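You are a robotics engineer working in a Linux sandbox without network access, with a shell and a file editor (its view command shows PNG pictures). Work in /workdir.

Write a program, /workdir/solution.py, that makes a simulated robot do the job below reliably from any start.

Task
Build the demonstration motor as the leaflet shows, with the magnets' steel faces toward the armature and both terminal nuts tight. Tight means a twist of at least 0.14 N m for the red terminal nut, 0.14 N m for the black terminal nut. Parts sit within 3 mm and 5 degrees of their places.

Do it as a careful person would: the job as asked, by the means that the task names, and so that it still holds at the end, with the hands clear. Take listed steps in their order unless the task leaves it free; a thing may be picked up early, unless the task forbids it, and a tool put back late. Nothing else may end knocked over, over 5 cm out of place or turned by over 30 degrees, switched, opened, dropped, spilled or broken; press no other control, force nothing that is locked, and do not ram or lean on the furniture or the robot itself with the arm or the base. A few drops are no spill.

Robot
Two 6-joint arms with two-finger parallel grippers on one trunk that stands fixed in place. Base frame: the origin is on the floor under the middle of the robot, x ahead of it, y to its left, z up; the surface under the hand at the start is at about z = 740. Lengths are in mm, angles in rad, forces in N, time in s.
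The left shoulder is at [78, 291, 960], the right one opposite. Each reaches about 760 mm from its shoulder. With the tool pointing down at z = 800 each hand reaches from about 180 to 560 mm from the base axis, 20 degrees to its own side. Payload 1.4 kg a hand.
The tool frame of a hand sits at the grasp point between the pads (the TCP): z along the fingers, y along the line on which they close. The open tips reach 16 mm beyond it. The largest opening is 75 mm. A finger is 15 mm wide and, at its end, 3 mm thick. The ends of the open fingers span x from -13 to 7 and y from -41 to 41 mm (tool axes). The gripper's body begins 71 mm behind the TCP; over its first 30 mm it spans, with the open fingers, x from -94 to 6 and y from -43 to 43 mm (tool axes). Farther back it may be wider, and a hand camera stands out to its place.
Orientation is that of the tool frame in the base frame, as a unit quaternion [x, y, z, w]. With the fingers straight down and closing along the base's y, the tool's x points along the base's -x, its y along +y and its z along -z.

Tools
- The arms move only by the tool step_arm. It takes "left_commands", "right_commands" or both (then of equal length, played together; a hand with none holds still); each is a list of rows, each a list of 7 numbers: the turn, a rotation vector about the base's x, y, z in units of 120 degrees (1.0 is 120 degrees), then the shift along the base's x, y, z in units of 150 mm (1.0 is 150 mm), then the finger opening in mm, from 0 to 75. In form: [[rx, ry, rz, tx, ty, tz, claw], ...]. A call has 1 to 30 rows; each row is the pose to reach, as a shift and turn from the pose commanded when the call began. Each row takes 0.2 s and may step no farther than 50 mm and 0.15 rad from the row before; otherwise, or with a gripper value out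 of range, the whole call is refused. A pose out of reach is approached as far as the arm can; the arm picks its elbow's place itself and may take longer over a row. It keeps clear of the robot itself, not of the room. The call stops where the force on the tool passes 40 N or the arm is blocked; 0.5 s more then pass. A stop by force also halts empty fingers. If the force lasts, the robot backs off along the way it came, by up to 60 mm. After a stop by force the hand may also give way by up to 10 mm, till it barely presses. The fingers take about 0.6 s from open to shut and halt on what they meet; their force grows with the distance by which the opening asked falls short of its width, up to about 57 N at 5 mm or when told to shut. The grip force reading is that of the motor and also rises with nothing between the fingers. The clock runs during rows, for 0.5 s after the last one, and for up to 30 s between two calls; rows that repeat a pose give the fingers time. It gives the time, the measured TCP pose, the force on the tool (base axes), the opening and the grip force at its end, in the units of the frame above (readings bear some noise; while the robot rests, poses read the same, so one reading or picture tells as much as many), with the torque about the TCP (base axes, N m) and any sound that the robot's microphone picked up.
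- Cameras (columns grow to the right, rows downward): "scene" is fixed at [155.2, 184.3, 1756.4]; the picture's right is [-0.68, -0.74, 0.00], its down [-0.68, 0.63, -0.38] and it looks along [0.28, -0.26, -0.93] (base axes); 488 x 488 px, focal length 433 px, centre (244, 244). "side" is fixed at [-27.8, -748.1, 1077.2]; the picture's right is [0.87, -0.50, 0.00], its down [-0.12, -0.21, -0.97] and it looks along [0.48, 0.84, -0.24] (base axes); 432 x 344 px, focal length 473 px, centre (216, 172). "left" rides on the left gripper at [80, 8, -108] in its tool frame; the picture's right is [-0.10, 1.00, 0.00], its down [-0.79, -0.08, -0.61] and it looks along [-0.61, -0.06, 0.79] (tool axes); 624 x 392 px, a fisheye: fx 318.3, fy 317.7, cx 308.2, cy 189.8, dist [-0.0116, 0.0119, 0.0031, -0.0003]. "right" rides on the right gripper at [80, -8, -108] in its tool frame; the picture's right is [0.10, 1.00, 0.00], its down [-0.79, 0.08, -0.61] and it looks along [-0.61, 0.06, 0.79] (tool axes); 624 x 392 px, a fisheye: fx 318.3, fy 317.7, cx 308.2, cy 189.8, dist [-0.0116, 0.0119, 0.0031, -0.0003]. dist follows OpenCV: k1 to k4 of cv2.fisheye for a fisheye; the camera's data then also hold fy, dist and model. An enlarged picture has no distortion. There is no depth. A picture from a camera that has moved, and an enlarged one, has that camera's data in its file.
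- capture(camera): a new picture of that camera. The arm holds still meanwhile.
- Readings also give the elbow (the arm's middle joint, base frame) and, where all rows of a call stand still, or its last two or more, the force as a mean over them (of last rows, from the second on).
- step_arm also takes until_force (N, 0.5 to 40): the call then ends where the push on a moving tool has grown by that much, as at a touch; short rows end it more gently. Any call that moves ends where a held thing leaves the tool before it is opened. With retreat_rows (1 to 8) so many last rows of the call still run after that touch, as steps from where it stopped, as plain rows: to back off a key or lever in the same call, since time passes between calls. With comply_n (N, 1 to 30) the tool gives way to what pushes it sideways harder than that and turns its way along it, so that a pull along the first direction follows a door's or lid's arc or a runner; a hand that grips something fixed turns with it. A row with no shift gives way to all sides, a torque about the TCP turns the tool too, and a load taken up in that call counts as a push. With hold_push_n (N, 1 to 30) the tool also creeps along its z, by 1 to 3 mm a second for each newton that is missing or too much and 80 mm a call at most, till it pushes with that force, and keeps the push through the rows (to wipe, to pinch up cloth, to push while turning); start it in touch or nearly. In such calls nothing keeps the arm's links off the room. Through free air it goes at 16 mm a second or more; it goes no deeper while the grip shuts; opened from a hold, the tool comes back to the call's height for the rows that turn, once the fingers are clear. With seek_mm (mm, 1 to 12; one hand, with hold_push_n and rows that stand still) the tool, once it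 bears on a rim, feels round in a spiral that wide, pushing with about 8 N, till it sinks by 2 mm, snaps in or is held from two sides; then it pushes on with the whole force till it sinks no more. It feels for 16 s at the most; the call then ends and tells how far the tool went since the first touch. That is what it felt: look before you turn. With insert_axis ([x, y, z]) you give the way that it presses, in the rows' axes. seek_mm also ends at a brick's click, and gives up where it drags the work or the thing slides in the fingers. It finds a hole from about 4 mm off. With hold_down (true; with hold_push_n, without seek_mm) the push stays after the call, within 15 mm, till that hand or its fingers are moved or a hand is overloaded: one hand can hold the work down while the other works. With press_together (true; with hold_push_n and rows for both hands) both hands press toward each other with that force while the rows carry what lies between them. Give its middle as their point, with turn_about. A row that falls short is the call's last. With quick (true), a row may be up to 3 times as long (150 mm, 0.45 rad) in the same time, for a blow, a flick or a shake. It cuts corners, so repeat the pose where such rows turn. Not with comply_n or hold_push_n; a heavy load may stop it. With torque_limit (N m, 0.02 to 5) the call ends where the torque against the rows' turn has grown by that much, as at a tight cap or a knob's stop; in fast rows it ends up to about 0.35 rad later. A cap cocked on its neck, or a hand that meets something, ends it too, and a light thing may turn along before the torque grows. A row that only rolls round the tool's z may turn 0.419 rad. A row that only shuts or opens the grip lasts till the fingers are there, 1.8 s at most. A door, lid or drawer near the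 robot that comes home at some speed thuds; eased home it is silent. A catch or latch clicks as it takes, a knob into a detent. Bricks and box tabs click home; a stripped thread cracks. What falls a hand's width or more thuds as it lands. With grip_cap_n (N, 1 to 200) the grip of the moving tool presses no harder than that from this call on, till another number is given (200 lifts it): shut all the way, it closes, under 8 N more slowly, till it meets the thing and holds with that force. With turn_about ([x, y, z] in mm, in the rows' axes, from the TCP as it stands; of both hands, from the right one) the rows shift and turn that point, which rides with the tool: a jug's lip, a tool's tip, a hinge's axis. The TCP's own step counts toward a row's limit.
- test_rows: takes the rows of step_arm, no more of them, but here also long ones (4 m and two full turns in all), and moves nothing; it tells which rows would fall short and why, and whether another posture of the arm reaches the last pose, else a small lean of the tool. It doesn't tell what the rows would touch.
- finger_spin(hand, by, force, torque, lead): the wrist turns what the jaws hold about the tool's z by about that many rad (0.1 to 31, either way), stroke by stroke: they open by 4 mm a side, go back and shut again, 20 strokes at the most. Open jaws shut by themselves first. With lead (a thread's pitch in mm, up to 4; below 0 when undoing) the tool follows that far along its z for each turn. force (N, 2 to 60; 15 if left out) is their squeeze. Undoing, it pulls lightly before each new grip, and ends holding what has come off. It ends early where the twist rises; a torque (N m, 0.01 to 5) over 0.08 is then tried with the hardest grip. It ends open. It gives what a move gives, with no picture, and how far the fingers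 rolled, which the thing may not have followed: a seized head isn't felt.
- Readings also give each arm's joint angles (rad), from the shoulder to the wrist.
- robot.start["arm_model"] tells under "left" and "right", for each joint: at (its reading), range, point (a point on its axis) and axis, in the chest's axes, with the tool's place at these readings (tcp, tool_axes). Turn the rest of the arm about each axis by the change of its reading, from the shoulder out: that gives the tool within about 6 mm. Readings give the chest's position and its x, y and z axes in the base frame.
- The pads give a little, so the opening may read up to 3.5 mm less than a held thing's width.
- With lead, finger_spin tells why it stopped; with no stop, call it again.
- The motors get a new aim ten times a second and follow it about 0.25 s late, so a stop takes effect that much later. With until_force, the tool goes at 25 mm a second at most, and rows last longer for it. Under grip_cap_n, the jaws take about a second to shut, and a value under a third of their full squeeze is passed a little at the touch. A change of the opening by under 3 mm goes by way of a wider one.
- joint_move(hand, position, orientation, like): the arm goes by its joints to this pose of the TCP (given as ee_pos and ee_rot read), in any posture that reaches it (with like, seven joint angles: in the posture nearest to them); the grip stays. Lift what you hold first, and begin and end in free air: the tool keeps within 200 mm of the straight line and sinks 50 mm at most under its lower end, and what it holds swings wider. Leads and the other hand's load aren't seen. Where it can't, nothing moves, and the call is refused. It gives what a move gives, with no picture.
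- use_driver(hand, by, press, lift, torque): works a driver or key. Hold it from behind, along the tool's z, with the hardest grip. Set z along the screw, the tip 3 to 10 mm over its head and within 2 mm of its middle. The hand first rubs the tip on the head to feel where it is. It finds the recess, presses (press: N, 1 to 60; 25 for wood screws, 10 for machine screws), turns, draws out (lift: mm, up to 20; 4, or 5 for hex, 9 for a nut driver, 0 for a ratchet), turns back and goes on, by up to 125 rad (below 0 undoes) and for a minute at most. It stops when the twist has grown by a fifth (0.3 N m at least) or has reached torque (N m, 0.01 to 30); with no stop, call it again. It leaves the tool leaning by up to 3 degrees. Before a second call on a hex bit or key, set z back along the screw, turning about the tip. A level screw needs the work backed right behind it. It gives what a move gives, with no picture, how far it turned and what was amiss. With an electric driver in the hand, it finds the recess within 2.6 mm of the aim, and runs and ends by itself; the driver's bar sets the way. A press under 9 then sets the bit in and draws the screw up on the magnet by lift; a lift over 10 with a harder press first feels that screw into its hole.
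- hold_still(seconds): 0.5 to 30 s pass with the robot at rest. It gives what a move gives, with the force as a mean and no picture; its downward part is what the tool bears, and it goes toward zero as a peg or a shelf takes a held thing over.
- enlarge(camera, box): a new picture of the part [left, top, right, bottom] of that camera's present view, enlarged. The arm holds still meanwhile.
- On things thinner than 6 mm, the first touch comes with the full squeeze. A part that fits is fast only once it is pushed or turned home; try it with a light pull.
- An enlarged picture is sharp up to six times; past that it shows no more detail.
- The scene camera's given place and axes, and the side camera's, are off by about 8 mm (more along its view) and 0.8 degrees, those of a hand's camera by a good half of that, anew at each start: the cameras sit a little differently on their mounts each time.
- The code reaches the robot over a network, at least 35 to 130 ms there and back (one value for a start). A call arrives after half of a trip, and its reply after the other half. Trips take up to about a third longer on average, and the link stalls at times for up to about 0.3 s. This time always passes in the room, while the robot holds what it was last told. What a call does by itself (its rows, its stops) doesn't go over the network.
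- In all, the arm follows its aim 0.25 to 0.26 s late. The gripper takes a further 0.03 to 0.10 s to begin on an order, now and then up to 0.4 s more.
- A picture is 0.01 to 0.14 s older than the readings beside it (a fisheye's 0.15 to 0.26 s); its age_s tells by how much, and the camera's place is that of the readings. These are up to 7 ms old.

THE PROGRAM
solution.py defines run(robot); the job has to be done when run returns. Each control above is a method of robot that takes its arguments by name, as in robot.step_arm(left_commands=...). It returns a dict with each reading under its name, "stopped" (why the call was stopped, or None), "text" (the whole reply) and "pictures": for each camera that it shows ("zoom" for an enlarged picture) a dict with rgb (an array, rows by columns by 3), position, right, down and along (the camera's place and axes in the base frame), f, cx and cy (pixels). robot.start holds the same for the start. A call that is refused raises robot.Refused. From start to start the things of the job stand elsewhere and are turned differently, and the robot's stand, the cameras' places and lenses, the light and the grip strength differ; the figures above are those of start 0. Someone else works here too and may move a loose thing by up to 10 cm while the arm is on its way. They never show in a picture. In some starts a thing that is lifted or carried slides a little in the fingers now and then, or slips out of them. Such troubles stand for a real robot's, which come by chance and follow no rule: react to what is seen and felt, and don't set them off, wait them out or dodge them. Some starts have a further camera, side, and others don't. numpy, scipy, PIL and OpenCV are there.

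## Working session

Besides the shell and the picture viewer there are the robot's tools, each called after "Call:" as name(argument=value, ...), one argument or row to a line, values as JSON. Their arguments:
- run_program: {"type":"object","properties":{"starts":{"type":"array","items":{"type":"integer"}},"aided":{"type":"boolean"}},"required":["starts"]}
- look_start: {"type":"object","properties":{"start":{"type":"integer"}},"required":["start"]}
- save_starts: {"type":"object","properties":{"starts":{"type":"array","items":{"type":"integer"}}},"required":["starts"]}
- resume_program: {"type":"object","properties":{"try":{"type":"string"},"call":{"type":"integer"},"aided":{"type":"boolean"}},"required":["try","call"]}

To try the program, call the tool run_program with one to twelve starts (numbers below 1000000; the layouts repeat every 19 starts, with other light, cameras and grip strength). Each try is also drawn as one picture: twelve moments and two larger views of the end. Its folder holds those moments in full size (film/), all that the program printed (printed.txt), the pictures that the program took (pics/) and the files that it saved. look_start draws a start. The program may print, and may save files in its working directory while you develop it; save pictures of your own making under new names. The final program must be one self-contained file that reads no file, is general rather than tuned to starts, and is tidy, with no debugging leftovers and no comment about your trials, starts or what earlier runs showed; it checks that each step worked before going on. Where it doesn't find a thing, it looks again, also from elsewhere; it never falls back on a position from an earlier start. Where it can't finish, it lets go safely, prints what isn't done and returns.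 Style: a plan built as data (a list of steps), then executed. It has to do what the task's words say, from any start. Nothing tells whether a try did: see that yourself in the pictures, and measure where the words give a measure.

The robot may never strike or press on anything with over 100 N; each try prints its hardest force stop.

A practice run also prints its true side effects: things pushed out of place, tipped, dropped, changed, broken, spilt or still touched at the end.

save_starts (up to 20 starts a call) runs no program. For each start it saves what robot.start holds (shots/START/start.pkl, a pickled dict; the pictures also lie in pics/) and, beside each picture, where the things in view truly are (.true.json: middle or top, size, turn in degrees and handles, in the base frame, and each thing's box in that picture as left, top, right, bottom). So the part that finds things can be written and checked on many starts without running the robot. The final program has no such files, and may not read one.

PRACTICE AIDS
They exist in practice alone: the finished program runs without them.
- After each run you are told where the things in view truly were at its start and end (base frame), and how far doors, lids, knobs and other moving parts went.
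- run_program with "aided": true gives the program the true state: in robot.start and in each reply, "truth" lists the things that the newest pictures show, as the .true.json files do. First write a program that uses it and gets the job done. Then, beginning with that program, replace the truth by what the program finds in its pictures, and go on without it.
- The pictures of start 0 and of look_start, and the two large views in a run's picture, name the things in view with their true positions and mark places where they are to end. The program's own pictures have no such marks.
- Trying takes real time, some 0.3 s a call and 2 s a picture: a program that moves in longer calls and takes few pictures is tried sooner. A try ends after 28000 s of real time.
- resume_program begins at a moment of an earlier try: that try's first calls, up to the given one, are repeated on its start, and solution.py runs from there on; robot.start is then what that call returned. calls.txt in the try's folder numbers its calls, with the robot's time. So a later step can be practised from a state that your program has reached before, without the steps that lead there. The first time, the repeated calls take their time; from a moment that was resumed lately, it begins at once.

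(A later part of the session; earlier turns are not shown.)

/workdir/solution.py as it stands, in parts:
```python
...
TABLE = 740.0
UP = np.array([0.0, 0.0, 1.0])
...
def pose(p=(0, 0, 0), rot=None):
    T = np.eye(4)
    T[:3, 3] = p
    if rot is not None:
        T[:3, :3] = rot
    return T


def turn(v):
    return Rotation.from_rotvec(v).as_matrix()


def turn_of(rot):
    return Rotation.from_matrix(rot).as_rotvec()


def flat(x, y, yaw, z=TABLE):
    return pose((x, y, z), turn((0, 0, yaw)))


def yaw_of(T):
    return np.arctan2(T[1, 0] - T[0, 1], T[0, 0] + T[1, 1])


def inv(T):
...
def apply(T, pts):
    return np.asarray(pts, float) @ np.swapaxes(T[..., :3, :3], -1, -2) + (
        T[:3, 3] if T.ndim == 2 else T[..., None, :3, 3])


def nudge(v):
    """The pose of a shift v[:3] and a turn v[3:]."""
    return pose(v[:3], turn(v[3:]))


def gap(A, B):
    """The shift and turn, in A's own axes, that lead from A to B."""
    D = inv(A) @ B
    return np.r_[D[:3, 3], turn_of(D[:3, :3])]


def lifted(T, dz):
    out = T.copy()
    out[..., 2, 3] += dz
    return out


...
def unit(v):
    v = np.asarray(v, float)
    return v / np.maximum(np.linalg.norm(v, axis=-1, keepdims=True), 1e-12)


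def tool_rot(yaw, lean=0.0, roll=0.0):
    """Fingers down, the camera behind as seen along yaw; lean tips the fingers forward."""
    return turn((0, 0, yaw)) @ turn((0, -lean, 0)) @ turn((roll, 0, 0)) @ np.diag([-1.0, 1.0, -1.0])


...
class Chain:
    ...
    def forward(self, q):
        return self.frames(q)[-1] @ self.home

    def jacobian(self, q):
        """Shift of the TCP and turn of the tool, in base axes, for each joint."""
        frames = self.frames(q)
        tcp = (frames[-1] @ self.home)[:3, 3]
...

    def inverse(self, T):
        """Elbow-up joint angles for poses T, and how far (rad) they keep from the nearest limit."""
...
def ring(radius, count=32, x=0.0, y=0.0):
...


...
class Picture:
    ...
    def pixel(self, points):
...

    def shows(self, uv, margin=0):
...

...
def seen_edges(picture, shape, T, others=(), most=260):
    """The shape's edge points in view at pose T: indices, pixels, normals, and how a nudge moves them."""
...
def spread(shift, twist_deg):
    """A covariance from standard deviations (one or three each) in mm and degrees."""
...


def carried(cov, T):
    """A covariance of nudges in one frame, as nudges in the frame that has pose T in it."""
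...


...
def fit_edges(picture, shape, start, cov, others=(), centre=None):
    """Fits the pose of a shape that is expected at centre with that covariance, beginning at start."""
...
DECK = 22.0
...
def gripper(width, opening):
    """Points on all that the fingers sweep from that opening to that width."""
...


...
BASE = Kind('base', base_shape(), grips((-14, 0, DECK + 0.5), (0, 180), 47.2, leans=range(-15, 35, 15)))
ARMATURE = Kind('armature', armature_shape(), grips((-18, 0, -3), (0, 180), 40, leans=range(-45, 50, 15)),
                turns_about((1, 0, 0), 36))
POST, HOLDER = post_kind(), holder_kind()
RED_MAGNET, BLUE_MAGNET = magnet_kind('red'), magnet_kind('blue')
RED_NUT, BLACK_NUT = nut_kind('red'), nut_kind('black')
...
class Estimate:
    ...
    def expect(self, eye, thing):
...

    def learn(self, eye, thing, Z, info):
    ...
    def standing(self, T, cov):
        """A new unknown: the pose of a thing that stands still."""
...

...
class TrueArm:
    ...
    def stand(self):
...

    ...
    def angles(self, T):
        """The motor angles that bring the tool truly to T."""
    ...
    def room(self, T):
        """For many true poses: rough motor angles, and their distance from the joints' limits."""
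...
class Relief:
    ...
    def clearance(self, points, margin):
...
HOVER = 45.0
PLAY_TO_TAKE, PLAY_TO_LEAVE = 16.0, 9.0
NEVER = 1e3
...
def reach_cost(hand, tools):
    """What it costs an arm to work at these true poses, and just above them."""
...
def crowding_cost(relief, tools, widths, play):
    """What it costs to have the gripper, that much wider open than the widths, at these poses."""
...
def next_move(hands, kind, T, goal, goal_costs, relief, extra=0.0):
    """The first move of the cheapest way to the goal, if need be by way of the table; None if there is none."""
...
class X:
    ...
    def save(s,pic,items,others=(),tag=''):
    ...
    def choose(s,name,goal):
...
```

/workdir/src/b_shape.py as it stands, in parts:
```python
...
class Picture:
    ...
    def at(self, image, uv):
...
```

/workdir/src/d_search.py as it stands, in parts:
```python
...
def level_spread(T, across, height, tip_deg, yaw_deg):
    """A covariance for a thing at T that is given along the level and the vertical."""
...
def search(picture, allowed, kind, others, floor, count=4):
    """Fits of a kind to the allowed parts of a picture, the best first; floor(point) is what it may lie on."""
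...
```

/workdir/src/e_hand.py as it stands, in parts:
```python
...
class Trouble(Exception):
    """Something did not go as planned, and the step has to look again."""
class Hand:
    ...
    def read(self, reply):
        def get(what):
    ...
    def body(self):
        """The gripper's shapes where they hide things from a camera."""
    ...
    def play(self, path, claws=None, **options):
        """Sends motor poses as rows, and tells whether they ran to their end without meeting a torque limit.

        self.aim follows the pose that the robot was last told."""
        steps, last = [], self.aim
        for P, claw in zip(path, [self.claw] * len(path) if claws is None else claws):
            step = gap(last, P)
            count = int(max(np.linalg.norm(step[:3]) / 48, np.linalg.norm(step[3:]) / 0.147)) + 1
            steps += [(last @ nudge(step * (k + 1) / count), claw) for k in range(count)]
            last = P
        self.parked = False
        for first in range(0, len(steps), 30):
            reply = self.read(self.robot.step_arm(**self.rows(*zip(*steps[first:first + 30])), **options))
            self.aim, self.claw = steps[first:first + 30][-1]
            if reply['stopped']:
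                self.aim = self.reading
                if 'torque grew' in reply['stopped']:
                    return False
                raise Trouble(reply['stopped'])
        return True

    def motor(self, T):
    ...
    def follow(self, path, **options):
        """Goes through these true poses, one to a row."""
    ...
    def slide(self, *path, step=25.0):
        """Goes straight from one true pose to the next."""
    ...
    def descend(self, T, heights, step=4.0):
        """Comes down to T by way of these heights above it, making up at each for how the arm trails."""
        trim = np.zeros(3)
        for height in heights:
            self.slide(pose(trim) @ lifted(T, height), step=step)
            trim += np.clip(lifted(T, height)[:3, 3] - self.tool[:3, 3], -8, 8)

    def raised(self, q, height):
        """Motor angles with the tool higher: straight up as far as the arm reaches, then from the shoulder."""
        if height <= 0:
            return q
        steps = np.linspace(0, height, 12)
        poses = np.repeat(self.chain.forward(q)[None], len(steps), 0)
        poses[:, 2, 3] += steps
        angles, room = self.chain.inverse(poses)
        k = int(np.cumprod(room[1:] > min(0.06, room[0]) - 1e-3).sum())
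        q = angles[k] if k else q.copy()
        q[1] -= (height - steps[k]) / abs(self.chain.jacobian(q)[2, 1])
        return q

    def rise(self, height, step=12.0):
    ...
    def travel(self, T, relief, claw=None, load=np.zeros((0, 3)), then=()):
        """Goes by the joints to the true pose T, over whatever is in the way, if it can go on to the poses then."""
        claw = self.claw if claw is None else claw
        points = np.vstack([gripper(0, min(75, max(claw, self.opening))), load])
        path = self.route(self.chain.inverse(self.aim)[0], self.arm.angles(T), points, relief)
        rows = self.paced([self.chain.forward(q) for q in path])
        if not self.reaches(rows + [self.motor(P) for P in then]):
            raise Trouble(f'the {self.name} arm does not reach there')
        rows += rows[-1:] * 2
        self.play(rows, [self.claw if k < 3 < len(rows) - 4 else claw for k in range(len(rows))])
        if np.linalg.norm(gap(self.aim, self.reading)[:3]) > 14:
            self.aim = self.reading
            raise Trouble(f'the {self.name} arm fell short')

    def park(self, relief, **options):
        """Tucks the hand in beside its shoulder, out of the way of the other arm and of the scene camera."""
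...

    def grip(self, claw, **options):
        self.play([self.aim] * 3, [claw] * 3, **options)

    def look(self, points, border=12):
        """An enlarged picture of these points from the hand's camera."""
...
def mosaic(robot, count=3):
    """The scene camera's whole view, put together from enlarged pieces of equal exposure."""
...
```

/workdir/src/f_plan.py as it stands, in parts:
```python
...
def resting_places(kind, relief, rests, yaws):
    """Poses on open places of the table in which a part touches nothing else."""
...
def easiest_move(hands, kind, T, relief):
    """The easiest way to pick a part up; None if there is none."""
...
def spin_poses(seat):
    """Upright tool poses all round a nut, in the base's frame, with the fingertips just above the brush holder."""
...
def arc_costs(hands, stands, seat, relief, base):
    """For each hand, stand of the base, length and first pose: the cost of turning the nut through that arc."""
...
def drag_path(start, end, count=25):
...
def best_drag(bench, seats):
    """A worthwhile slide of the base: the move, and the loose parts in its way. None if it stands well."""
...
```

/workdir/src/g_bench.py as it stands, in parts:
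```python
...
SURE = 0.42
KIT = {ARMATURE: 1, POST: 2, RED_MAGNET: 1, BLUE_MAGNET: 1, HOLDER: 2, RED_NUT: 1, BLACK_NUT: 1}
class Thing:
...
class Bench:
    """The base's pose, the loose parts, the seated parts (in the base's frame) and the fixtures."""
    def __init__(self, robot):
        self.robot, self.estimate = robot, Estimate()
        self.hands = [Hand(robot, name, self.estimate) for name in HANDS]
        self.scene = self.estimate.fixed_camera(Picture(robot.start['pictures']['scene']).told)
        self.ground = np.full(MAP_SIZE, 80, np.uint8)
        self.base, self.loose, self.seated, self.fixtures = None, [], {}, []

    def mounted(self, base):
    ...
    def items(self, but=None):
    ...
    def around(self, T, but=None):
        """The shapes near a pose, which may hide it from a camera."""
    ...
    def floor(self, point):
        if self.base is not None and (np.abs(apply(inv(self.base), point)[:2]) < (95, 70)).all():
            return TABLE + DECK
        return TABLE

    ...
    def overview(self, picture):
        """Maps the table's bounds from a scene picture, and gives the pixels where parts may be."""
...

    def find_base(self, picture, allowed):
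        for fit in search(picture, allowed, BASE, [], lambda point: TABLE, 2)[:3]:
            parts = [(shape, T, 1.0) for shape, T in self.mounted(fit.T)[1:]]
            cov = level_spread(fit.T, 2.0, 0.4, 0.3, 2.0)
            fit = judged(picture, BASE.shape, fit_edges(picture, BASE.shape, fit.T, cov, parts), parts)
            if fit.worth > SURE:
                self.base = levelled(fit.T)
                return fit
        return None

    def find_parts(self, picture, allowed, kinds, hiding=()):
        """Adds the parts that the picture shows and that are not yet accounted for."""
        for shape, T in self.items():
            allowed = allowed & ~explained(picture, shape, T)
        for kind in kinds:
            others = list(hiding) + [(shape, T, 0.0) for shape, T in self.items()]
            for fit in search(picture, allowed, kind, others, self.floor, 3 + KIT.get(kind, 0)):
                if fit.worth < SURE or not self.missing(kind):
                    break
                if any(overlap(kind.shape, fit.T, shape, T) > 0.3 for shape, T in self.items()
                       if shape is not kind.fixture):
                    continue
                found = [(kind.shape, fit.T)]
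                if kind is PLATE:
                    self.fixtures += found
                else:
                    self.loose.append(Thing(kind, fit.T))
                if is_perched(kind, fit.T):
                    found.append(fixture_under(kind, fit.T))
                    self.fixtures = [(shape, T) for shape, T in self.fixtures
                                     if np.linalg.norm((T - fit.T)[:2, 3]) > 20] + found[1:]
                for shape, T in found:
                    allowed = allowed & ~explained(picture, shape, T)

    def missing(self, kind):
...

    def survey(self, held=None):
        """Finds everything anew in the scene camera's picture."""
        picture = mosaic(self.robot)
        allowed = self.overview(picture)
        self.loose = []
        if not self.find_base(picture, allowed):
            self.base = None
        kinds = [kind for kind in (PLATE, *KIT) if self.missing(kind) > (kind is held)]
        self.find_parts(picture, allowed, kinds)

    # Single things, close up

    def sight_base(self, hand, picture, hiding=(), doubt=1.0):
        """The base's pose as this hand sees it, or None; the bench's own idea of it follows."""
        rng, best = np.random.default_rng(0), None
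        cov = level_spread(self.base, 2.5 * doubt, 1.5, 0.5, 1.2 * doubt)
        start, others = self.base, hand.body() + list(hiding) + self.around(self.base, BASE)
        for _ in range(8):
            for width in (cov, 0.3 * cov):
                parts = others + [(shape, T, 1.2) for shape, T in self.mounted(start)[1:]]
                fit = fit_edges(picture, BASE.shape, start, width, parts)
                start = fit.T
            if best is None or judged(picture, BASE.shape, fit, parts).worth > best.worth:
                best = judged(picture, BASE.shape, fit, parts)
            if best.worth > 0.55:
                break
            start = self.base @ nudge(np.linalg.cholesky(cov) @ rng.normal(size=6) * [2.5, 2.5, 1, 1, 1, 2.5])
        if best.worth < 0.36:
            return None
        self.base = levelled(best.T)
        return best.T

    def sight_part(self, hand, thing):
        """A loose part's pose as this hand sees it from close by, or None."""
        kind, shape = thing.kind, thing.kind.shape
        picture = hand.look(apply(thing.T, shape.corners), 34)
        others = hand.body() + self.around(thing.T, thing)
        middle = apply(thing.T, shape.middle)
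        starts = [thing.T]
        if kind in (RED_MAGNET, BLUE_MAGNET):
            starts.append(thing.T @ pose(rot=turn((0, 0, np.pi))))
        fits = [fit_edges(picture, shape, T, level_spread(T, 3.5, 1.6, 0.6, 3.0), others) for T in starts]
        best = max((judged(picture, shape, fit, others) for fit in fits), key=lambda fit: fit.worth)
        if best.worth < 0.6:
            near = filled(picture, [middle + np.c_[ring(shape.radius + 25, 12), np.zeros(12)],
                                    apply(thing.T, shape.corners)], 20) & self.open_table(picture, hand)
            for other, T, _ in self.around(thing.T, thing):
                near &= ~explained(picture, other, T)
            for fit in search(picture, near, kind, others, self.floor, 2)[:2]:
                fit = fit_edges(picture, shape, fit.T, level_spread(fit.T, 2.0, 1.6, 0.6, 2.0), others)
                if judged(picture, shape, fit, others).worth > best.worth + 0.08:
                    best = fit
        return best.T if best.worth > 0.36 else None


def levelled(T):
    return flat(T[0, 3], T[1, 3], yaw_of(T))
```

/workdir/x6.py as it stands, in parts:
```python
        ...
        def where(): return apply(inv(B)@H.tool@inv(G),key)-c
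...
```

```bash
cd /workdir && python3 - <<'EOF'
p='src/e_hand.py';s=open(p).read()
s=s.replace('''    def raised(self, q, height):''','''    def lead(self, T, aside):
        """Motor angles per mm of height above T for a last approach in which no joint rests or turns back.

        The joints' friction then makes each trail by a steady amount, which can be made up for."""
        q = self.arm.angles(T)
        natural = (self.arm.angles(lifted(T, 8)) - q) / 8
        least = np.radians(0.05) * np.where((aside + 0.2 * UP + 1e-3) @ self.chain.jacobian(q)[:3] < 0, -1, 1)
        return np.where(np.abs(natural) > np.abs(least), natural, least)

    def bend(self, angles, **options):
        """Goes through these motor angles, one set to a row."""
        return self.play([self.chain.forward(q) for q in angles], **options)

    def lag(self):
        return self.chain.inverse(self.aim)[0] - self.q

    def raised(self, q, height):''')
s=s.replace("""            raise Trouble(f'the {self.name} arm does not reach there')""","""            self.failures.append(T)
            raise Trouble(f'the {self.name} arm does not reach there')""")
s=s.replace("""            self.aim = self.reading
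            raise Trouble(f'the {self.name} arm fell short')""","""            self.aim = self.reading
            self.failures.append(T)
            raise Trouble(f'the {self.name} arm fell short')""")
s=s.replace('''    def grip(self, claw, **options):
        self.play([self.aim] * 3, [claw] * 3, **options)
''','''    def shut(self, force=200):
        self.play([self.aim] * 4, [0.0] * 4, grip_cap_n=force)

    def release(self, play):
        """Takes the strain off the arm, and opens the fingers by so much."""
        claw = min(75.0, self.opening + play)
        self.play([self.reading] * 6, [self.claw] * 3 + [claw] * 3)

    def vantage(self, point, distance, relief, yaw=0.0, lean=0.25, roll=0.0):
        """A pose within reach and clear of things, from which the hand's camera faces a point."""
        ahead = unit((point - self.chain.foot) * [1, 1, 0])
        rot = tool_rot(np.arctan2(ahead[1], ahead[0]) + yaw, lean, roll)
        place = point - rot @ (distance * unit([-0.45, 0, 1]) + self.arm.est.value[self.arm.mount][:3, 3])
        shifts = [(back, up) for back in range(-60, 260, 10) for up in range(-40, 100, 10)]
        poses = np.array([pose(place - back * ahead + up * UP, rot) for back, up in shifts])
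        good = (self.arm.room(poses)[1] > 0.08) & (relief.clearance(apply(poses, gripper(0, 75)), 30) > 15)
        return poses[np.where(good, np.linalg.norm(shifts, axis=1), np.inf).argmin()] if good.any() else None
''')
s+='''

class Load:
    """A part in a hand; grip is the tool's pose in the part's frame."""

    def __init__(self, hand, kind, grip):
        self.hand, self.kind, self.grip, self.width = hand, kind, grip, hand.opening

    @property
    def T(self):
        return self.hand.tool @ inv(self.grip)

    def points(self):
        return apply(inv(self.grip), self.kind.shape.p[::5])

    def is_held(self):
        return self.hand.claw == 0 and self.hand.opening > max(3.0, 0.4 * self.width)

    def refit(self, picture, others):
        """Measures how the part sits between the fingers, where it may have slid."""
        if not self.is_held():
            raise Trouble(f'the {self.kind.name} has left the fingers')
        shape, others = self.kind.shape, self.hand.body() + others
        at_pads = inv(self.grip) @ pose((0, 0, -10))
        at_pads = pose((0, 0, -10)) @ inv(self.grip)
        firm, slid = (judged(picture, shape, fit_edges(picture, shape, self.T, carried(cov, at_pads), others), others)
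                      for cov in (spread((1.2, 0.7, 0.8), 0.5), spread((3.0, 0.7, 3.0), (0.5, 6.0, 0.5))))
        if slid.worth > firm.worth + 0.04:
            cov = carried(spread((1.2, 0.7, 1.2), (0.5, 3.0, 0.5)), at_pads)
            firm = judged(picture, shape, fit_edges(picture, shape, slid.T, cov, others), others)
        if firm.worth < 0.25:
            raise Trouble(f'the {self.kind.name} is not seen between the fingers')
        self.grip = inv(firm.T) @ self.hand.tool
'''
s=s.replace("        at_pads = inv(self.grip) @ pose((0, 0, -10))\n","")
open(p,'w').write(s)

p='src/g_bench.py';s=open(p).read()
s=s.replace("self.base, self.loose, self.seated, self.fixtures = None, [], {}, []","self.base, self.loose, self.seated, self.fixtures, self.phantoms = None, [], {}, [], []")
s=s.replace("(np.abs(apply(inv(self.base), point)[:2]) < (95, 70))","(np.abs(apply(inv(self.base), point)[:2]) < BASE_HALF)")
a=s.index("    def find_base(");b=s.index("    def find_parts(")
s=s[:a]+'''    def find_base(self, picture, allowed):
        """Looks for the base where it was and all over the picture."""
        starts = [fit.T for fit in search(picture, allowed, BASE, [], lambda point: TABLE, 2)[:3]]
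        fits = []
        for T in starts + ([] if self.base is None else [self.base]):
            parts = [(shape, P, 1.0) for shape, P in self.mounted(T)[1:]]
            fit = fit_edges(picture, BASE.shape, T, level_spread(T, 2.5, 0.4, 0.3, 2.0), parts)
            fits.append(judged(picture, BASE.shape, fit, parts))
        best = max(fits, key=lambda fit: fit.worth, default=None)
        self.base = levelled(best.T) if best and best.worth > SURE else None

'''+s[b:]
s=s.replace('''            for fit in search(picture, allowed, kind, others, self.floor, 3 + KIT.get(kind, 0)):
                if fit.worth < SURE or not self.missing(kind):
                    break
''','''            fits = search(picture, allowed, kind, others, self.floor, 3 + KIT.get(kind, 0))
            for fit in fits:
                fit.worth -= 0.2 * sum(thing.kind is kind and np.linalg.norm((thing.T - fit.T)[:2, 3]) < 15
                                       for thing in self.phantoms)
            for fit in sorted(fits, key=lambda fit: -fit.worth):
                if fit.worth < SURE or not self.missing(kind):
                    break
''')
a=s.index("    def survey(");b=s.index("    # Single things")
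s=s[:a]+'''    def wanted(self):
        return [kind for kind in KIT if self.missing(kind)]

    def find_astray(self, picture, seat):
        """Adds a part that stands in or on its seat without having been found to be home."""
        shape, T = seat.kind.shape, lifted(self.base @ seat.place, seat.depth / 2)
        others = self.around(T)
        fit = fit_edges(picture, shape, T, level_spread(T, 2.0, seat.depth / 2, 3.0, 3.0), others)
        if seat not in self.seated and judged(picture, shape, fit, others).worth > SURE:
            self.loose.append(Thing(seat.kind, fit.T))

    def survey(self, seat=None):
        """Finds everything anew with the scene camera; gives its picture, and the pixels of the open table."""
        picture = mosaic(self.robot)
        allowed = self.overview(picture)
        self.loose, self.fixtures = [], [item for item in self.fixtures if item[0] is not PLATE.shape]
        self.find_base(picture, allowed)
        if seat and self.base is not None:
            self.find_astray(picture, seat)
        self.find_parts(picture, allowed, [PLATE] + self.wanted())
        return picture, allowed

'''+s[b:]
s=s.replace('''        picture = hand.look(apply(thing.T, shape.corners), 34)
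        others = hand.body() + self.around(thing.T, thing)
        middle = apply(thing.T, shape.middle)
        starts = [thing.T]
        if kind in (RED_MAGNET, BLUE_MAGNET):
            starts.append(thing.T @ pose(rot=turn((0, 0, np.pi))))
        fits = [fit_edges(picture, shape, T, level_spread(T, 3.5, 1.6, 0.6, 3.0), others) for T in starts]
''','''        picture = hand.look(apply(thing.T, shape.corners), 34)
        others = hand.body() + self.around(thing.T, thing)
        middle = apply(thing.T, shape.middle)
        starts = [thing.T] + ([thing.T @ flat(0, 0, np.pi, 0)] if kind in MAGNETS else [])
        height, tip = (1.6, 0.6) if self.floor(middle) == TABLE else (3.0, 2.5)
        fits = [fit_edges(picture, shape, T, level_spread(T, 3.5, height, tip, 3.0), others) for T in starts]
''')
s=s.replace('''

def levelled(T):''','''
    def sight_seat(self, hand, seat, place):
        """How a part that should be at this place of the base stands in the base's frame, or None."""
        shape = seat.kind.shape
        picture = hand.look(np.vstack([apply(self.base @ place, shape.corners), self.deck_near(place)]), 5)
        base = self.sight_base(hand, picture, [(shape, self.base @ place, 1.5)])
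        if base is None:
            raise Trouble('the base is not where it was')
        T, others = base @ place, hand.body() + self.around(base @ place)
        fits = [fit_edges(picture, shape, lifted(T, up), level_spread(T, width, width, width, 2.0), others)
                for up, width in ((0.0, 1.0), (seat.depth / 2, 3.0))]
        home, astray = (judged(picture, shape, fit, others) for fit in fits)
        best = astray if astray.worth > home.worth + 0.04 else home
        return inv(base) @ best.T if best.worth > 0.3 else None

    def deck_near(self, place):
        return apply(self.base, np.c_[np.clip(place[:2, 3] + ring(65, 8), (-95, -70), BASE_HALF), np.full(8, DECK)])


def levelled(T):''')
open(p,'w').write(s)
EOF
cat > src/h_work.py <<'EOF'


# ----------------------------------------------------------------------------
# The work
# ----------------------------------------------------------------------------

CALIBRATION_VIEWS = ((0.0, 0.25, 0.0), (-1.3, 0.1, 0.3), (1.3, 0.1, -0.3), (0.3, -0.15, 0.0))
SWEEP_POINTS = [np.array([x, y, TABLE]) for x in (340, 580) for y in (-420, -150, 150, 420)]
SEARCH_OFFSETS = [(0, 0), (0, 0), *ring(0.6, 4), (0, 0), *ring(1.1, 7)]
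THREAD = 5.0
TIGHT = 0.24


class Seat:
    """A part's place in the base's frame: it goes in by depth, and is brought down from the side called aside."""

    def __init__(self, kind, place, depth, aside=(0, 0)):
        self.kind, self.place, self.depth, self.aside = kind, place, depth, np.array([*aside, 0.0])

    def holds(self, T):
        """Whether a part with pose T in the base's frame is home; a nut may be anywhere on its thread."""
        for twin in self.kind.twins:
            D = inv(self.place) @ T @ twin
            shift = apply(D, self.kind.shape.middle) - self.kind.shape.middle
            if self.kind in NUTS:
                shift[2] -= np.clip(shift[2], -THREAD, 0)
            tipped_by = np.arccos(np.clip(D[0, 0] if self.kind is ARMATURE else D[2, 2], -1, 1))
            turned_by = 0.0 if self.kind in NUTS else abs(yaw_of(D))
            if np.linalg.norm(shift) < 2.3 and max(tipped_by, turned_by) < np.radians(4.5):
                return True
        return False


class Job:
    def __init__(self, robot):
        self.bench = Bench(robot)
        self.hands, self.load = self.bench.hands, None
        self.calibrated, self.tight = [], []

    def employ(self, hand=None):
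        """Parks the hands, all but this one."""
        for other in self.hands:
            if other is not hand:
                other.park(self.bench.relief())
        return hand

    # Looking

    def look_round(self, seat=None):
        """Finds the base and all parts with the scene camera, and with the hands' cameras what that misses."""
        bench = self.bench
        self.employ()
        picture, allowed = bench.survey(seat)

        def seen(point):
            uv = picture.pixel(point + np.c_[np.vstack([ring(60, 12), ring(120, 24)]), np.zeros(36)])
            return (picture.at(allowed, uv) & picture.shows(uv)).mean() + 0.3 * (point[1] > 300)

        for point in sorted(SWEEP_POINTS, key=seen):
            if bench.base is not None and not (bench.wanted() and self.calibrated):
                break
            hand = self.employ(self.hands[int(point[1] < 0)])
            if self.face(hand, point, 380):
                view = hand.look(point + np.c_[ring(220, 8), np.zeros(8)])
                open_table = bench.open_table(view, hand)
                if bench.base is None:
                    bench.find_base(view, open_table)
                bench.find_parts(view, open_table, bench.wanted(), hand.body())
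        if bench.base is None:
            raise Trouble('the base is not to be seen')
        return picture

    def face(self, hand, point, distance, *attitude):
        """Brings a hand's camera before a point, high above all parts, if the arm can."""
        relief = Relief([], np.maximum(self.bench.ground, 75))
        T = hand.vantage(point, distance, relief, *attitude)
        if T is not None:
            hand.travel(T, relief, 75)
        return T is not None

    def calibrate(self):
        """Learns from views of the base how the arms and the cameras truly stand."""
        bench, estimate = self.bench, self.bench.estimate
        picture = self.look_round()
        base = estimate.standing(bench.base, spread((15, 15, 0.05), (0.02, 0.02, 3)))
        fit = judged(picture, BASE.shape, fit_edges(picture, BASE.shape, bench.base, spread((3, 3, 10), 1.0)), [])
        if fit.worth > SURE:
            estimate.learn(bench.scene, base, inv(picture.T) @ fit.T, fit.info)
        for hand in self.hands:
            for attitude in CALIBRATION_VIEWS * (hand not in self.calibrated):
                if self.face(self.employ(hand), bench.base[:3, 3], 265, *attitude):
                    base = self.learn_from_base(hand, base)
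            self.calibrated.append(hand)
        self.look_round()

    def learn_from_base(self, hand, base):
        """Adds one view to the estimate, and gives the unknown that stands for the base's pose."""
        estimate, shape, rng = self.bench.estimate, BASE.shape, np.random.default_rng(0)
        eye, others, best = hand.arm.eye(hand.q), hand.body(), None
        picture = hand.look(apply(base(estimate)[0], shape.corners), 20)
        Z, cov = estimate.expect(eye, base)
        expected, wide = picture.T @ Z, 2 * cov + spread((2, 2, 0.3), (0.1, 0.1, 1))
        for k in range(16):
            start = expected @ nudge(np.linalg.cholesky(wide) @ rng.normal(size=6) * (k > 0))
            start = fit_edges(picture, shape, start, wide, others, expected).T
            fit = judged(picture, shape, fit_edges(picture, shape, start, spread(3, 1.5), others), others)
            best = fit if best is None or fit.worth > best.worth else best
            if best.worth > 0.6:
                break
        if best.worth < SURE:
            raise Trouble('the base is not where it was')
        miss = gap(expected, best.T)
        if miss @ np.linalg.solve(cov + best.cov, miss) > 30:
            base = estimate.standing(base(estimate)[0], spread((15, 15, 0.05), (0.02, 0.02, 8)))
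        estimate.learn(eye, base, inv(picture.T) @ best.T, best.info)
        self.bench.base = levelled(base(estimate)[0])
        return base

    def see_base(self, hand, place=np.eye(4), doubt=1.0):
        """The base's pose as this hand sees it round a place; what the hand holds is measured as well."""
        bench, load = self.bench, self.load
        points, hiding = bench.deck_near(place), []
        if load:
            points = np.vstack([points, apply(load.T, load.kind.shape.corners)])
        picture = hand.look(points, 5 * doubt ** 2)
        if load:
            load.refit(picture, bench.around(load.T))
            hiding = [(load.kind.shape, load.T, 1.5)]
        base = bench.sight_base(hand, picture, hiding, doubt)
        if base is None:
            raise Trouble('the base is not where it was')
        return base

    # Picking up and putting down

    def take(self, thing, choose):
        """Picks a thing up with the move that choose gives for where it lies, and returns that move."""
        bench, kind = self.bench, thing.kind
        for _ in range(3):
            move, expected = choose(), thing.T
            if move is None:
                raise Trouble(f'no grip reaches the {kind.name}')
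            hand, tool = self.employ(move.hand), thing.T @ move.grip
            hand.travel(lifted(tool, HOVER), bench.relief(), move.width + PLAY_TO_TAKE, then=[tool])
            thing.T = bench.sight_part(hand, thing)
            if thing.T is None:
                bench.loose.remove(thing)
                bench.phantoms.append(Thing(kind, expected))
                raise Trouble(f'the {kind.name} is not where it was')
            change = gap(expected, thing.T)
            if np.linalg.norm(change[:3]) < 9 and np.linalg.norm(change[3:]) < 0.15:
                break
        hand.descend(thing.T @ move.grip, (22, 9, 0))
        hand.shut()
        if not move.width - 4 < hand.opening < move.width + 2.5:
            hand.failures.append(tool)
            raise Trouble(f'the fingers did not close on the {kind.name} as they should')
        slack = gap(thing.T @ move.grip, hand.tool) * (1, 0, 1, 0, 1, 0)
        self.load = Load(hand, kind, move.grip @ nudge(slack))
        bench.loose.remove(thing)
        hand.slide(lifted(hand.tool, 20), lifted(hand.tool, 35), step=10)
        return move

    def let_go(self, play):
        hand, self.load = self.load.hand, None
        hand.release(play)
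        hand.slide(lifted(hand.tool, HOVER), step=12)

    def put_down(self, target=None, keep_free=()):
        """Stands the held part on the table: at the target, or else at the easiest open place."""
        bench, load = self.bench, self.load
        hand, kind, relief = load.hand, load.kind, Relief(self.bench.items() + list(keep_free), self.bench.ground)
        if target is None:
            load.refit(hand.look(apply(load.T, kind.shape.corners), 25), [])
            places = resting_places(kind, relief, kind.rests, np.radians(np.arange(0, 360, 20)))
            tools, widths = places @ load.grip, np.full(len(places), load.width)
            cost = reach_cost(hand, tools) + crowding_cost(relief, tools, widths, PLAY_TO_LEAVE)
            target = places[(cost + 3 * (places[:, 2, 2] < 0.9)).argmin()]
        hand.travel(lifted(target @ load.grip, 22), bench.relief(), load=load.points(), then=[target @ load.grip])
        load.refit(hand.look(apply(load.T, kind.shape.corners), 25), [])
        hand.descend(target @ load.grip, (14, 6, -1.5))
        self.let_go(PLAY_TO_TAKE)
        bench.loose.append(Thing(kind, target))

    def place_base(self, seats):
        """Slides the base to where the arms reach all its seats, after clearing the way."""
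        bench = self.bench
        for _ in range(6):
            drag = best_drag(bench, seats)
            if drag is None:
                return
            move, blocking = drag
            if blocking:
                thing = blocking[0]
                self.take(thing, lambda: easiest_move(self.hands, thing.kind, thing.T, bench.relief(thing)))
                self.put_down(keep_free=[(BASE.shape, T) for T in drag_path(bench.base, move.target, 8)])
            else:
                self.slide_base(move)

    def slide_base(self, move):
        bench, hand = self.bench, self.employ(move.hand)
        tool = bench.base @ move.grip
        hand.travel(lifted(tool, HOVER), bench.relief(), move.width + PLAY_TO_PINCH, then=[tool, move.target @ move.grip])
        base = self.see_base(hand, move.grip, 1.5)
        hand.descend(base @ move.grip, (22, 10, 0))
        hand.shut()
        if abs(hand.opening - move.width) > 3.5:
            hand.failures.append(tool)
            raise Trouble('the fingers did not close on the base as they should')
        grip = inv(levelled(base)) @ hand.tool
        hand.slide(*(lifted(drag_path(base, move.target)[1:], 1.0) @ grip), step=9)
        bench.base = levelled(hand.tool @ inv(grip))
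        hand.release(PLAY_TO_PINCH)
        hand.slide(lifted(hand.tool, HOVER), step=12)
        self.see_base(hand, move.grip, 1.5)

    # Seating a part

    def fit(self, seat):
        """Brings a part of the right kind to its seat, by way of the table if it has to be gripped anew."""
        bench, kind = self.bench, seat.kind
        for _ in range(7):
            if seat in bench.seated:
                return
            things = [thing for thing in bench.loose if thing.kind is kind]
            if not things:
                raise Trouble(f'no {kind.name} is to be seen')
            goal = bench.base @ seat.place
            for thing in things:
                if np.linalg.norm((thing.T - goal)[:2, 3]) < 8:
                    bench.loose.remove(thing)
                    self.confirm(seat, self.stand_over(seat), inv(bench.base) @ thing.T)
            if seat not in bench.seated:
                self.bring(seat)
        if seat not in bench.seated:
            raise Trouble(f'the {kind.name} does not stay in its seat')

    def bring(self, seat):
        bench = self.bench

        def way(thing):
            return next_move(self.hands, thing.kind, thing.T, bench.base @ seat.place, bench.relief(thing))

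        things = [thing for thing in bench.loose if thing.kind is seat.kind]
        thing = min(things, key=lambda thing: getattr(way(thing), 'cost', NEVER)) if things[1:] else things[0]
        place = inv(bench.base)
        move = self.take(thing, lambda: way(thing))
        if move.final:
            place = place @ move.target
            self.insert(seat, place)
            self.let_go(PLAY_TO_LEAVE)
            self.confirm(seat, move.hand, place)
        else:
            self.put_down(move.target)

    def stand_over(self, seat):
        point = (self.bench.base @ seat.place)[:3, 3]
        hand = self.employ(min(self.hands, key=lambda hand: np.linalg.norm(hand.chain.foot - point)))
        self.face(hand, point, 230)
        return hand

    def confirm(self, seat, hand, place):
        """Looks whether the part is home; if it is not, it counts as loose."""
        bench = self.bench
        T = bench.sight_seat(hand, seat, place)
        if T is None:
            raise Trouble(f'the {seat.kind.name} is not in its seat')
        if seat.holds(T):
            bench.seated[seat] = seat.place
        else:
            bench.loose.append(Thing(seat.kind, bench.base @ T))

    def insert(self, seat, place):
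        """Lowers the held part into its seat, which it fits with less than a millimetre to spare."""
        bench, load, hand = self.bench, self.load, self.load.hand
        relief, rim, corners = bench.relief(), lifted(place, seat.depth), seat.kind.shape.corners
        aside = bench.base[:3, :3] @ seat.aside

        def tool(offset=(0, 0), height=0.0):
            return base @ pose((*offset, height)) @ rim @ load.grip

        def above_rim():
            return (apply(inv(base) @ load.T, corners) - apply(rim, corners))[:, 2].max()

        base = bench.base
        points = np.vstack([gripper(0, load.width), load.points()])
        clear = max(25.0, 12 - relief.clearance(apply(tool(), points), 9))
        hand.travel(tool(height=clear), relief, load=load.points(), then=[tool(height=-seat.depth)])
        base = self.see_base(hand, place)
        if crowding_cost(relief, tool(height=1.5 - seat.depth)[None], np.array([load.width]), PLAY_TO_LEAVE) >= NEVER:
            raise Trouble(f'the {seat.kind.name} has slid too far in the fingers')
        hand.slide(tool(3 * seat.aside[:2], clear), tool(3 * seat.aside[:2], 20), step=10)
        lag = hand.lag()
        for offset in SEARCH_OFFSETS:
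            lead, goal = hand.lead(tool(), aside), hand.arm.angles(tool(offset, 1.0))
            if above_rim() < 8:
                hand.slide(tool(height=10), step=6)
            hand.bend([goal + lag + h * lead for h in (14, 18, 18, *np.arange(16.5, 3, -1.5))])
            base, lag = self.see_base(hand, place), hand.lag()
            start, goal = hand.q, hand.arm.angles(tool(offset, 1.0))
            overshoot = np.where((start - goal) * lead < 0, start - goal, 0)
            if np.linalg.norm(hand.chain.jacobian(goal)[:3] @ overshoot) > 0.5:
                continue
            rows = [start + s * (goal - start) for s in (0.2, 0.4, 0.6, 0.8, 0.9, 1, 1, 1)]
            hand.bend([q + lag for q in rows + [hand.arm.angles(tool(offset, h)) for h in np.arange(0.4, -5, -0.6)]])
            if above_rim() > -2.2:
                hand.bend([hand.arm.angles(tool(offset + 3.5 * s * np.array([np.cos(17 * s), np.sin(17 * s)]), -2 - 4 * s))
                           + lag * (1 - s) for s in np.arange(1, 25) / 24])
            if above_rim() < -2.2:
                down = np.linspace(above_rim() - 2, -seat.depth - 9, 14)
                hand.follow([tool(height=h) for h in down])
                if above_rim() > 1.2 - seat.depth:
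                    hand.follow([tool(xy, -seat.depth - 14) for xy in (*ring(3.0, 8), *ring(3.0, 8), (0, 0), (0, 0))])
                if above_rim() < 2.2 - seat.depth:
                    return
        hand.failures.append(tool())
        raise Trouble(f'the {seat.kind.name} does not go into its seat')

    # Tightening a nut

    def tighten(self, seat):
        """Runs a nut down its stud stroke by stroke, then twists it tight with the hardest grip."""
        bench = self.bench
        self.fit(seat)
        costs = arc_costs(self.hands, bench.base[None], seat, bench.relief(), bench.base)[:, 0]
        if costs.min() >= NEVER:
            raise Trouble(f'there is no room to turn the {seat.kind.name}')
        h, n, k = np.unravel_index(costs.argmin(), costs.shape)
        hand, arc = self.employ(self.hands[h]), ARC_STEP * ARC_LENGTHS[n]
        first = flat(0, 0, arc, 0) @ pose(rot=(bench.base @ spin_poses(seat)[k])[:3, :3])
        centre, trim = (bench.base @ spin_poses(seat)[k])[:3, 3], np.zeros(3)
        wide = seat.kind.widths[0] + PLAY_TO_SPIN

        def tool(angle, height=0.0):
            return pose(centre + trim + height * UP) @ flat(0, 0, -angle, 0) @ first

        def regrip(angle, force, look):
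            nonlocal centre, trim
            back = np.linspace(angle, 0, int(angle / 0.14) + 2)
            hand.play([hand.aim] * 2 + [hand.motor(tool(a)) for a in (*back, 0)], [wide] * (len(back) + 3))
            if look:
                centre = self.see_nut(hand, seat)
            trim += np.clip(0.7 * (centre - hand.tool[:3, 3]), -4, 4)
            hand.play([hand.motor(tool(0))] * 7, [wide] * 2 + [0.0] * 5, grip_cap_n=force)
            if abs(hand.opening - seat.kind.widths[0]) > 3:
                raise Trouble(f'the fingers did not close on the {seat.kind.name} as they should')

        hand.travel(tool(0, HOVER), bench.relief(), wide, then=[tool(a) for a in (0, arc / 2, arc)])
        self.see_base(hand, seat.place)
        centre = self.see_nut(hand, seat)
        trim = hand.descend(tool(0), (22, 9, 0))
        angle, turned = 0.0, 0.0
        for stroke in range(int(75 / arc)):
            regrip(angle, 20, stroke % 3 == 0)
            free = hand.follow([tool(a) for a in np.linspace(0, arc, int(arc / 0.14) + 2)[1:]], torque_limit=0.1)
            angle = float(np.clip(-yaw_of(hand.tool @ inv(first)), 0, arc))
            turned += angle
            if not free or turned > 55:
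                regrip(angle, 200, True)
                angle, twist = self.twist(hand, tool, arc)
                if twist >= TIGHT:
                    break
        else:
            raise Trouble(f'the {seat.kind.name} does not get tight')
        hand.release(PLAY_TO_SPIN)
        hand.slide(lifted(hand.tool, HOVER), step=12)
        self.see_base(hand, seat.place, 2.0)
        self.see_nut(hand, seat)
        if bench.seated[seat][2, 3] > seat.place[2, 3] - THREAD + 2.2:
            raise Trouble(f'the {seat.kind.name} is not down on its brush holder')
        self.tight.append(seat)

    def twist(self, hand, tool, arc):
        """Turns on in small steps, pressing the base down, till the twist is enough; gives the angle and the twist."""
        twists = [0.0, 0.0]
        for angle in np.arange(0.06, arc, 0.06):
            hand.follow([tool(angle - 0.03, -10), tool(angle, -10), tool(angle, -10)])
            twists.append(hand.moment[2])
            if np.mean(twists[-3:]) >= TIGHT:
                break
        return angle, np.mean(twists[-3:])

    def see_nut(self, hand, seat):
        """Follows a nut on its stud, and gives the point where the fingers are to turn it."""
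        bench, shape = self.bench, seat.kind.shape
        place = bench.seated[seat]
        T = bench.base @ place
        picture = hand.look(np.vstack([apply(T, shape.corners), bench.deck_near(place)]), 0)
        base = bench.sight_base(hand, picture)
        T = T if base is None else base @ place
        others = hand.body() + [item for item in bench.around(T) if item[0] is not shape]
        fit = fit_edges(picture, shape, T, level_spread(T, 2.5, 1.8, 0.3, 0.1), others)
        if judged(picture, shape, fit, others).worth < 0.3:
            del bench.seated[seat]
            raise Trouble(f'the {seat.kind.name} is not on its stud')
        sunk = np.clip((fit.T - T)[2, 3] + (place - seat.place)[2, 3], -THREAD, 0)
        bench.seated[seat] = lifted(seat.place, sunk)
        return np.r_[fit.T[:2, 3], T[2, 3] + (spin_poses(seat)[0] - place)[2, 3]]

    # Getting out of trouble

    def clear_hands(self):
        """Puts down what is held, and takes both hands out of the way."""
        for hand in self.hands:
            if self.load and self.load.hand is hand and self.load.is_held():
                hand.rise(35)
                self.put_down()
            elif not hand.parked:
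                self.load = None if self.load and self.load.hand is hand else self.load
                hand.release(10)
                hand.rise(max(0.0, TABLE + 120 - hand.tool[2, 3]) + 5)
        self.employ()
EOF
cat > src/i_run.py <<'EOF'


# ----------------------------------------------------------------------------
# The plan, as the leaflet has it
# ----------------------------------------------------------------------------

STUD_POST = Seat(POST, flat(64, 0, 0, DECK - 12), 12)
FAR_POST = Seat(POST, flat(-64, 0, 0, DECK - 12), 12)
BEARINGS = Seat(ARMATURE, flat(0, 0, 0, DECK + 33.8), 10.5)
SOUTH = Seat(BLUE_MAGNET, flat(-22, 32, np.pi, DECK - 8), 8, (0, 1))
NORTH = Seat(RED_MAGNET, flat(-22, -32, 0, DECK - 8), 8, (0, -1))
MINUS_BRUSH = Seat(HOLDER, flat(34, 31.85, np.pi, DECK - 3), 22.5, (0, 1))
PLUS_BRUSH = Seat(HOLDER, flat(34, -31.85, 0, DECK - 3), 22.5, (0, -1))
MINUS = Seat(BLACK_NUT, flat(34, 46, 0, DECK + 15), 4.5)
PLUS = Seat(RED_NUT, flat(34, -46, 0, DECK + 15), 4.5)
SEATS = [STUD_POST, FAR_POST, BEARINGS, SOUTH, NORTH, MINUS_BRUSH, PLUS_BRUSH, MINUS, PLUS]

PLAN = [
    ('find the kit and calibrate the arms', Job.calibrate, ()),
    ('set the base within reach', Job.place_base, (SEATS,)),
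    ('stand a post in the slot by the studs', Job.fit, (STUD_POST,)),
    ('stand a post in the other slot', Job.fit, (FAR_POST,)),
    ('lay the armature in the posts', Job.fit, (BEARINGS,)),
    ('stand the blue magnet at S', Job.fit, (SOUTH,)),
    ('stand the red magnet at N', Job.fit, (NORTH,)),
    ('put a brush holder on the minus stud', Job.fit, (MINUS_BRUSH,)),
    ('put a brush holder on the plus stud', Job.fit, (PLUS_BRUSH,)),
    ('screw the black nut tight on the minus stud', Job.tighten, (MINUS,)),
    ('screw the red nut tight on the plus stud', Job.tighten, (PLUS,)),
    ('take the hands clear', Job.employ, ()),
]
ATTEMPTS = 6


def perform(job, name, action, arguments, refusal):
    """Does one step; after any trouble it clears the hands, looks round and tries again."""
    seat = next((argument for argument in arguments if isinstance(argument, Seat)), None)
    for attempt in range(ATTEMPTS):
        try:
            if attempt:
                job.clear_hands()
                job.look_round(seat)
            action(job, *arguments)
            return True
        except (Trouble, refusal) as trouble:
            print(f'{name}: {trouble}')
    return False


def run(robot):
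    job = Job(robot)
    for number, (name, action, arguments) in enumerate(PLAN):
        if not perform(job, name, action, arguments, robot.Refused):
            perform(job, 'let go', Job.clear_hands, (), robot.Refused)
            print('Not done:', '; '.join(step[0] for step in PLAN[number:]))
            return
    print('The motor is built and both nuts are tight.')
EOF
python3 - <<'EOF'
p='/workdir/src/e_hand.py';s=open(p).read()
s=s.replace("""            trim += np.clip(lifted(T, height)[:3, 3] - self.tool[:3, 3], -8, 8)
""","""            trim += np.clip(lifted(T, height)[:3, 3] - self.tool[:3, 3], -8, 8)
        return trim
""")
open(p,'w').write(s)
EOF
cat > dbg.py <<'EOF'


import pickle as _pk, time as _tm, sys as _sys
from PIL import Image as _Im
np.set_printoptions(precision=1, suppress=True, linewidth=170)
_DEG=np.array([1,1,1,57.3,57.3,57.3]);_S=dict(n=0,last=None,calls=0,t=0,fits=[])
def _save(pic,fits,tag):
    im=pic.rgb.clip(0,255).astype(np.uint8).copy()
    for sh,T,oth in fits:
        for u in seen_edges(pic,sh,T,oth,700)[1]: im[int(round(u[1])),int(round(u[0]))]=(0,255,255)
    cv2.putText(im,f"{_S['n']} {tag}",(5,20),0,.7,(255,255,0),2);_Im.fromarray(im).save(f"v{_S['n']:03d}.jpg",quality=88);_S['n']+=1;return _S['n']-1
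_judged=judged
def judged(pic,sh,fit,oth):
    r=_judged(pic,sh,fit,oth);_S['fits'].append((pic,sh,fit,oth));return r
def _best(sh):
    f=[x for x in _S['fits'] if x[1] is sh];return max(f,key=lambda x:x[2].worth) if f else None
def _wrap(cls,name,after=None,before=None):
    f=getattr(cls,name)
    def g(s,*a,**k):
        c=before(s,*a,**k) if before else None
        try: r=f(s,*a,**k)
        except Trouble as e:
            if after: after(s,c,'TROUBLE',*a,**k)
            raise
        if after: after(s,c,r,*a,**k)
        return r
    setattr(cls,name,g)
def _clr(*a,**k): _S['fits']=[]
def _show(sh,tag,extra=''):
    b=_best(sh)
    if b: print(f"  {tag} v{_save(b[0],[(sh,b[2].T,b[3])],tag)} w{b[2].worth:.2f} s{b[2].share:.2f} n{b[2].count} {extra}")
_read=Hand.read
def _rd(s,reply): _S['t']=reply.get('time',0);_S['calls']+=1;s.reply=reply;return _read(s,reply)
Hand.read=_rd
_wrap(Job,'learn_from_base',lambda s,c,r,h,b:_show(BASE.shape,'calib '+h.name),_clr)
_wrap(Bench,'sight_base',lambda s,c,r,*a,**k:_show(BASE.shape,'base',None if r is None else gap(c,r)*_DEG),lambda s,*a,**k:(_clr(),s.base)[1])
_wrap(Bench,'sight_part',lambda s,c,r,h,t:_show(t.kind.shape,'part',None if r is None else (r[:3,3],gap(c,r)*_DEG)),lambda s,h,t:(_clr(),t.T)[1])
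_wrap(Bench,'sight_seat',lambda s,c,r,h,seat,p:_show(seat.kind.shape,'seat',r if r is None or isinstance(r,str) else (gap(p,r)*_DEG,seat.holds(r))),_clr)
_wrap(Load,'refit',lambda s,c,r,*a:_show(s.kind.shape,'held',f"{gap(c,s.grip)*_DEG} op{s.hand.opening} "+' '.join(f'{x[2].worth:.2f}' for x in _S['fits'])),lambda s,*a:(_clr(),s.grip)[1])
_wrap(Job,'see_nut',lambda s,c,r,h,seat:_show(seat.kind.shape,'nut',f"{r} tool {h.tool[:3,3]} z{s.bench.seated.get(seat,seat.place)[2,3]-seat.place[2,3]:.1f}"),_clr)
def _sv(s,c,r,*a):
    if isinstance(r,str): return
    print(f"  survey v{_save(r[0],[(sh,T,[]) for sh,T in s.items()],'survey')} base",None if s.base is None else (s.base[:2,3],round(np.degrees(yaw_of(s.base)))),[f"{t.kind.name[:3]}{t.kind.name[-1]} {t.T[0,3]:.0f},{t.T[1,3]:.0f}"+('' if t.T[2,2]>.9 else ' lying') for t in s.loose],'wanted',[k.name for k in s.wanted()])
_wrap(Bench,'survey',_sv)
_wrap(Job,'take',lambda s,c,r,t,ch:None if isinstance(r,str) else print(f" took {t.kind.name} {r.hand.name} z{(t.T@r.grip)[:3,2]} w{r.width} op{r.hand.opening} cost{r.cost:.1f} final {r.final} slack{gap(r.grip,s.load.grip)*_DEG} t{_S['t']:.0f}"))
_wrap(Hand,'descend',lambda s,c,r,T,*a,**k:print('  down err',(s.tool-lifted(T,a[0][-1]))[:3,3]))
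_wrap(Job,'slide_base',None,lambda s,m:print(' drag',m.hand.name,m.width,m.target[:2,3],round(np.degrees(yaw_of(m.target)))))
_wrap(Job,'put_down',None,lambda s,*a,**k:print(' put_down'))
def _pl(s,c,r,*a,**k):
    fr=_sys._getframe(2)
    if fr.f_code.co_name=='insert' and not isinstance(r,str):
        L=fr.f_locals;D=inv(L['base']@L['rim'])@L['load'].T;print(f"   ins L{fr.f_lineno} off{np.array(L['offset'])} at{D[:3,3]} rot{turn_of(D[:3,:3])*57.3} top{L['above_rim']():.1f}")
    if fr.f_code.co_name=='twist': print(f"   tw {fr.f_locals['angle']:.2f} Mz {s.moment[2]:.2f} yaw {np.degrees(yaw_of(s.tool@np.diag([1,-1,-1,1]))):.1f} {s.tool[:3,3]} op{s.opening}")
    if fr.f_code.co_name=='tighten': print(f"   st{fr.f_locals['stroke']} {r} Mz{s.moment[2]:.2f} op{s.opening} {s.tool[:3,3]-fr.f_locals['centre']} turned {fr.f_locals['turned']:.1f}")
_wrap(Hand,'bend',_pl);_wrap(Hand,'follow',_pl)
_perform=perform
def perform(job,name,*a):
    print(f"== {name} t{_S['t']:.0f} cpu{_tm.process_time():.0f}");return _perform(job,name,*a)
_print=print
_LOG=open('log.txt','w')
def print(*a):
    _print(*a,file=_LOG,flush=True)
    if not str(a[0]).startswith((' ','==')): _print(*a)
EOF
cat > mk.sh <<'EOF'
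#!/bin/sh
# mk.sh: final build; mk.sh d: with debug log
cd /workdir && cat src/*.py > solution.py && { [ -z "$1" ] || cat dbg.py >> solution.py; } && python3 -m py_compile solution.py
EOF
./mk.sh d && python3 -c "import os;os.chdir('/tmp');exec(open('/workdir/solution.py').read())" && echo ok
```

```text
ok
```

Call:
run_program(
  starts=[43],
)

```text
start 43: the program ran to its end; ended at 523 s after 301 calls; force stops 0; side effects: none; picture: runs/022_start43/film.png
truly, at the start (base frame, mm): motor base middle [373.0, -17.0, 760.0], turned 10.0 degrees; armature middle [590.0, 215.0, 774.0], turned -90.0 degrees; bearing post middle [470.0, 230.0, 771.0], turned -90.0 degrees; red field magnet middle [446.0, -239.0, 770.0], turned -62.0 degrees; brush holder middle [639.0, 28.0, 762.0], turned -117.0 degrees; bearing post middle [470.0, 170.0, 771.0], turned -90.0 degrees; blue field magnet middle [567.0, -108.0, 770.0], turned 146.0 degrees; brush holder middle [457.0, -177.0, 762.0], turned 140.0 degrees; red terminal nut middle [567.0, -323.0, 747.0], turned 13.0 degrees; black terminal nut middle [555.0, -171.0, 747.0], turned 3.0 degrees
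truly, at the end (base frame, mm): motor base middle [373.0, -17.0, 760.0], turned 10.0 degrees; armature middle [372.0, -18.0, 796.0], turned 10.0 degrees; bearing post middle [436.0, -6.0, 777.0], turned -170.0 degrees; red field magnet middle [357.0, -53.0, 783.0], turned 10.0 degrees; brush holder middle [639.0, 28.0, 762.0], turned -117.0 degrees; bearing post middle [310.0, -28.0, 777.0], turned -170.0 degrees; blue field magnet middle [346.0, 11.0, 783.0], turned -170.0 degrees; brush holder middle [402.0, 20.0, 781.0], turned -171.0 degrees; red terminal nut middle [567.0, -323.0, 747.0], turned 13.0 degrees; black terminal nut middle [555.0, -171.0, 747.0], turned 3.0 degrees; leaflet middle [801.0, 54.0, 873.0], turned -93.0 degrees
stand the blue magnet at S: the blue magnet does not go into its seat
stand the blue magnet at S: the right arm does not reach there
put a brush holder on the plus stud: no grip reaches the brush holder
put a brush holder on the plus stud: the right arm does not reach there
put a brush holder on the plus stud: the right arm does not reach there
put a brush holder on the plus stud: the right arm does not reach there
put a brush holder on the plus stud: the right arm does not reach there
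put a brush holder on the plus stud: the right arm does not reach there
let go: the right arm does not reach there
let go: the right arm does not reach there
let go: the right arm does not reach there
let go: the right arm does not reach there
let go: the right arm does not reach there
let go: the right arm does not reach there
Not done: put a brush holder on the plus stud; screw the black nut tight on the minus stud; screw the red nut tight on the plus stud; take the hands clear
```

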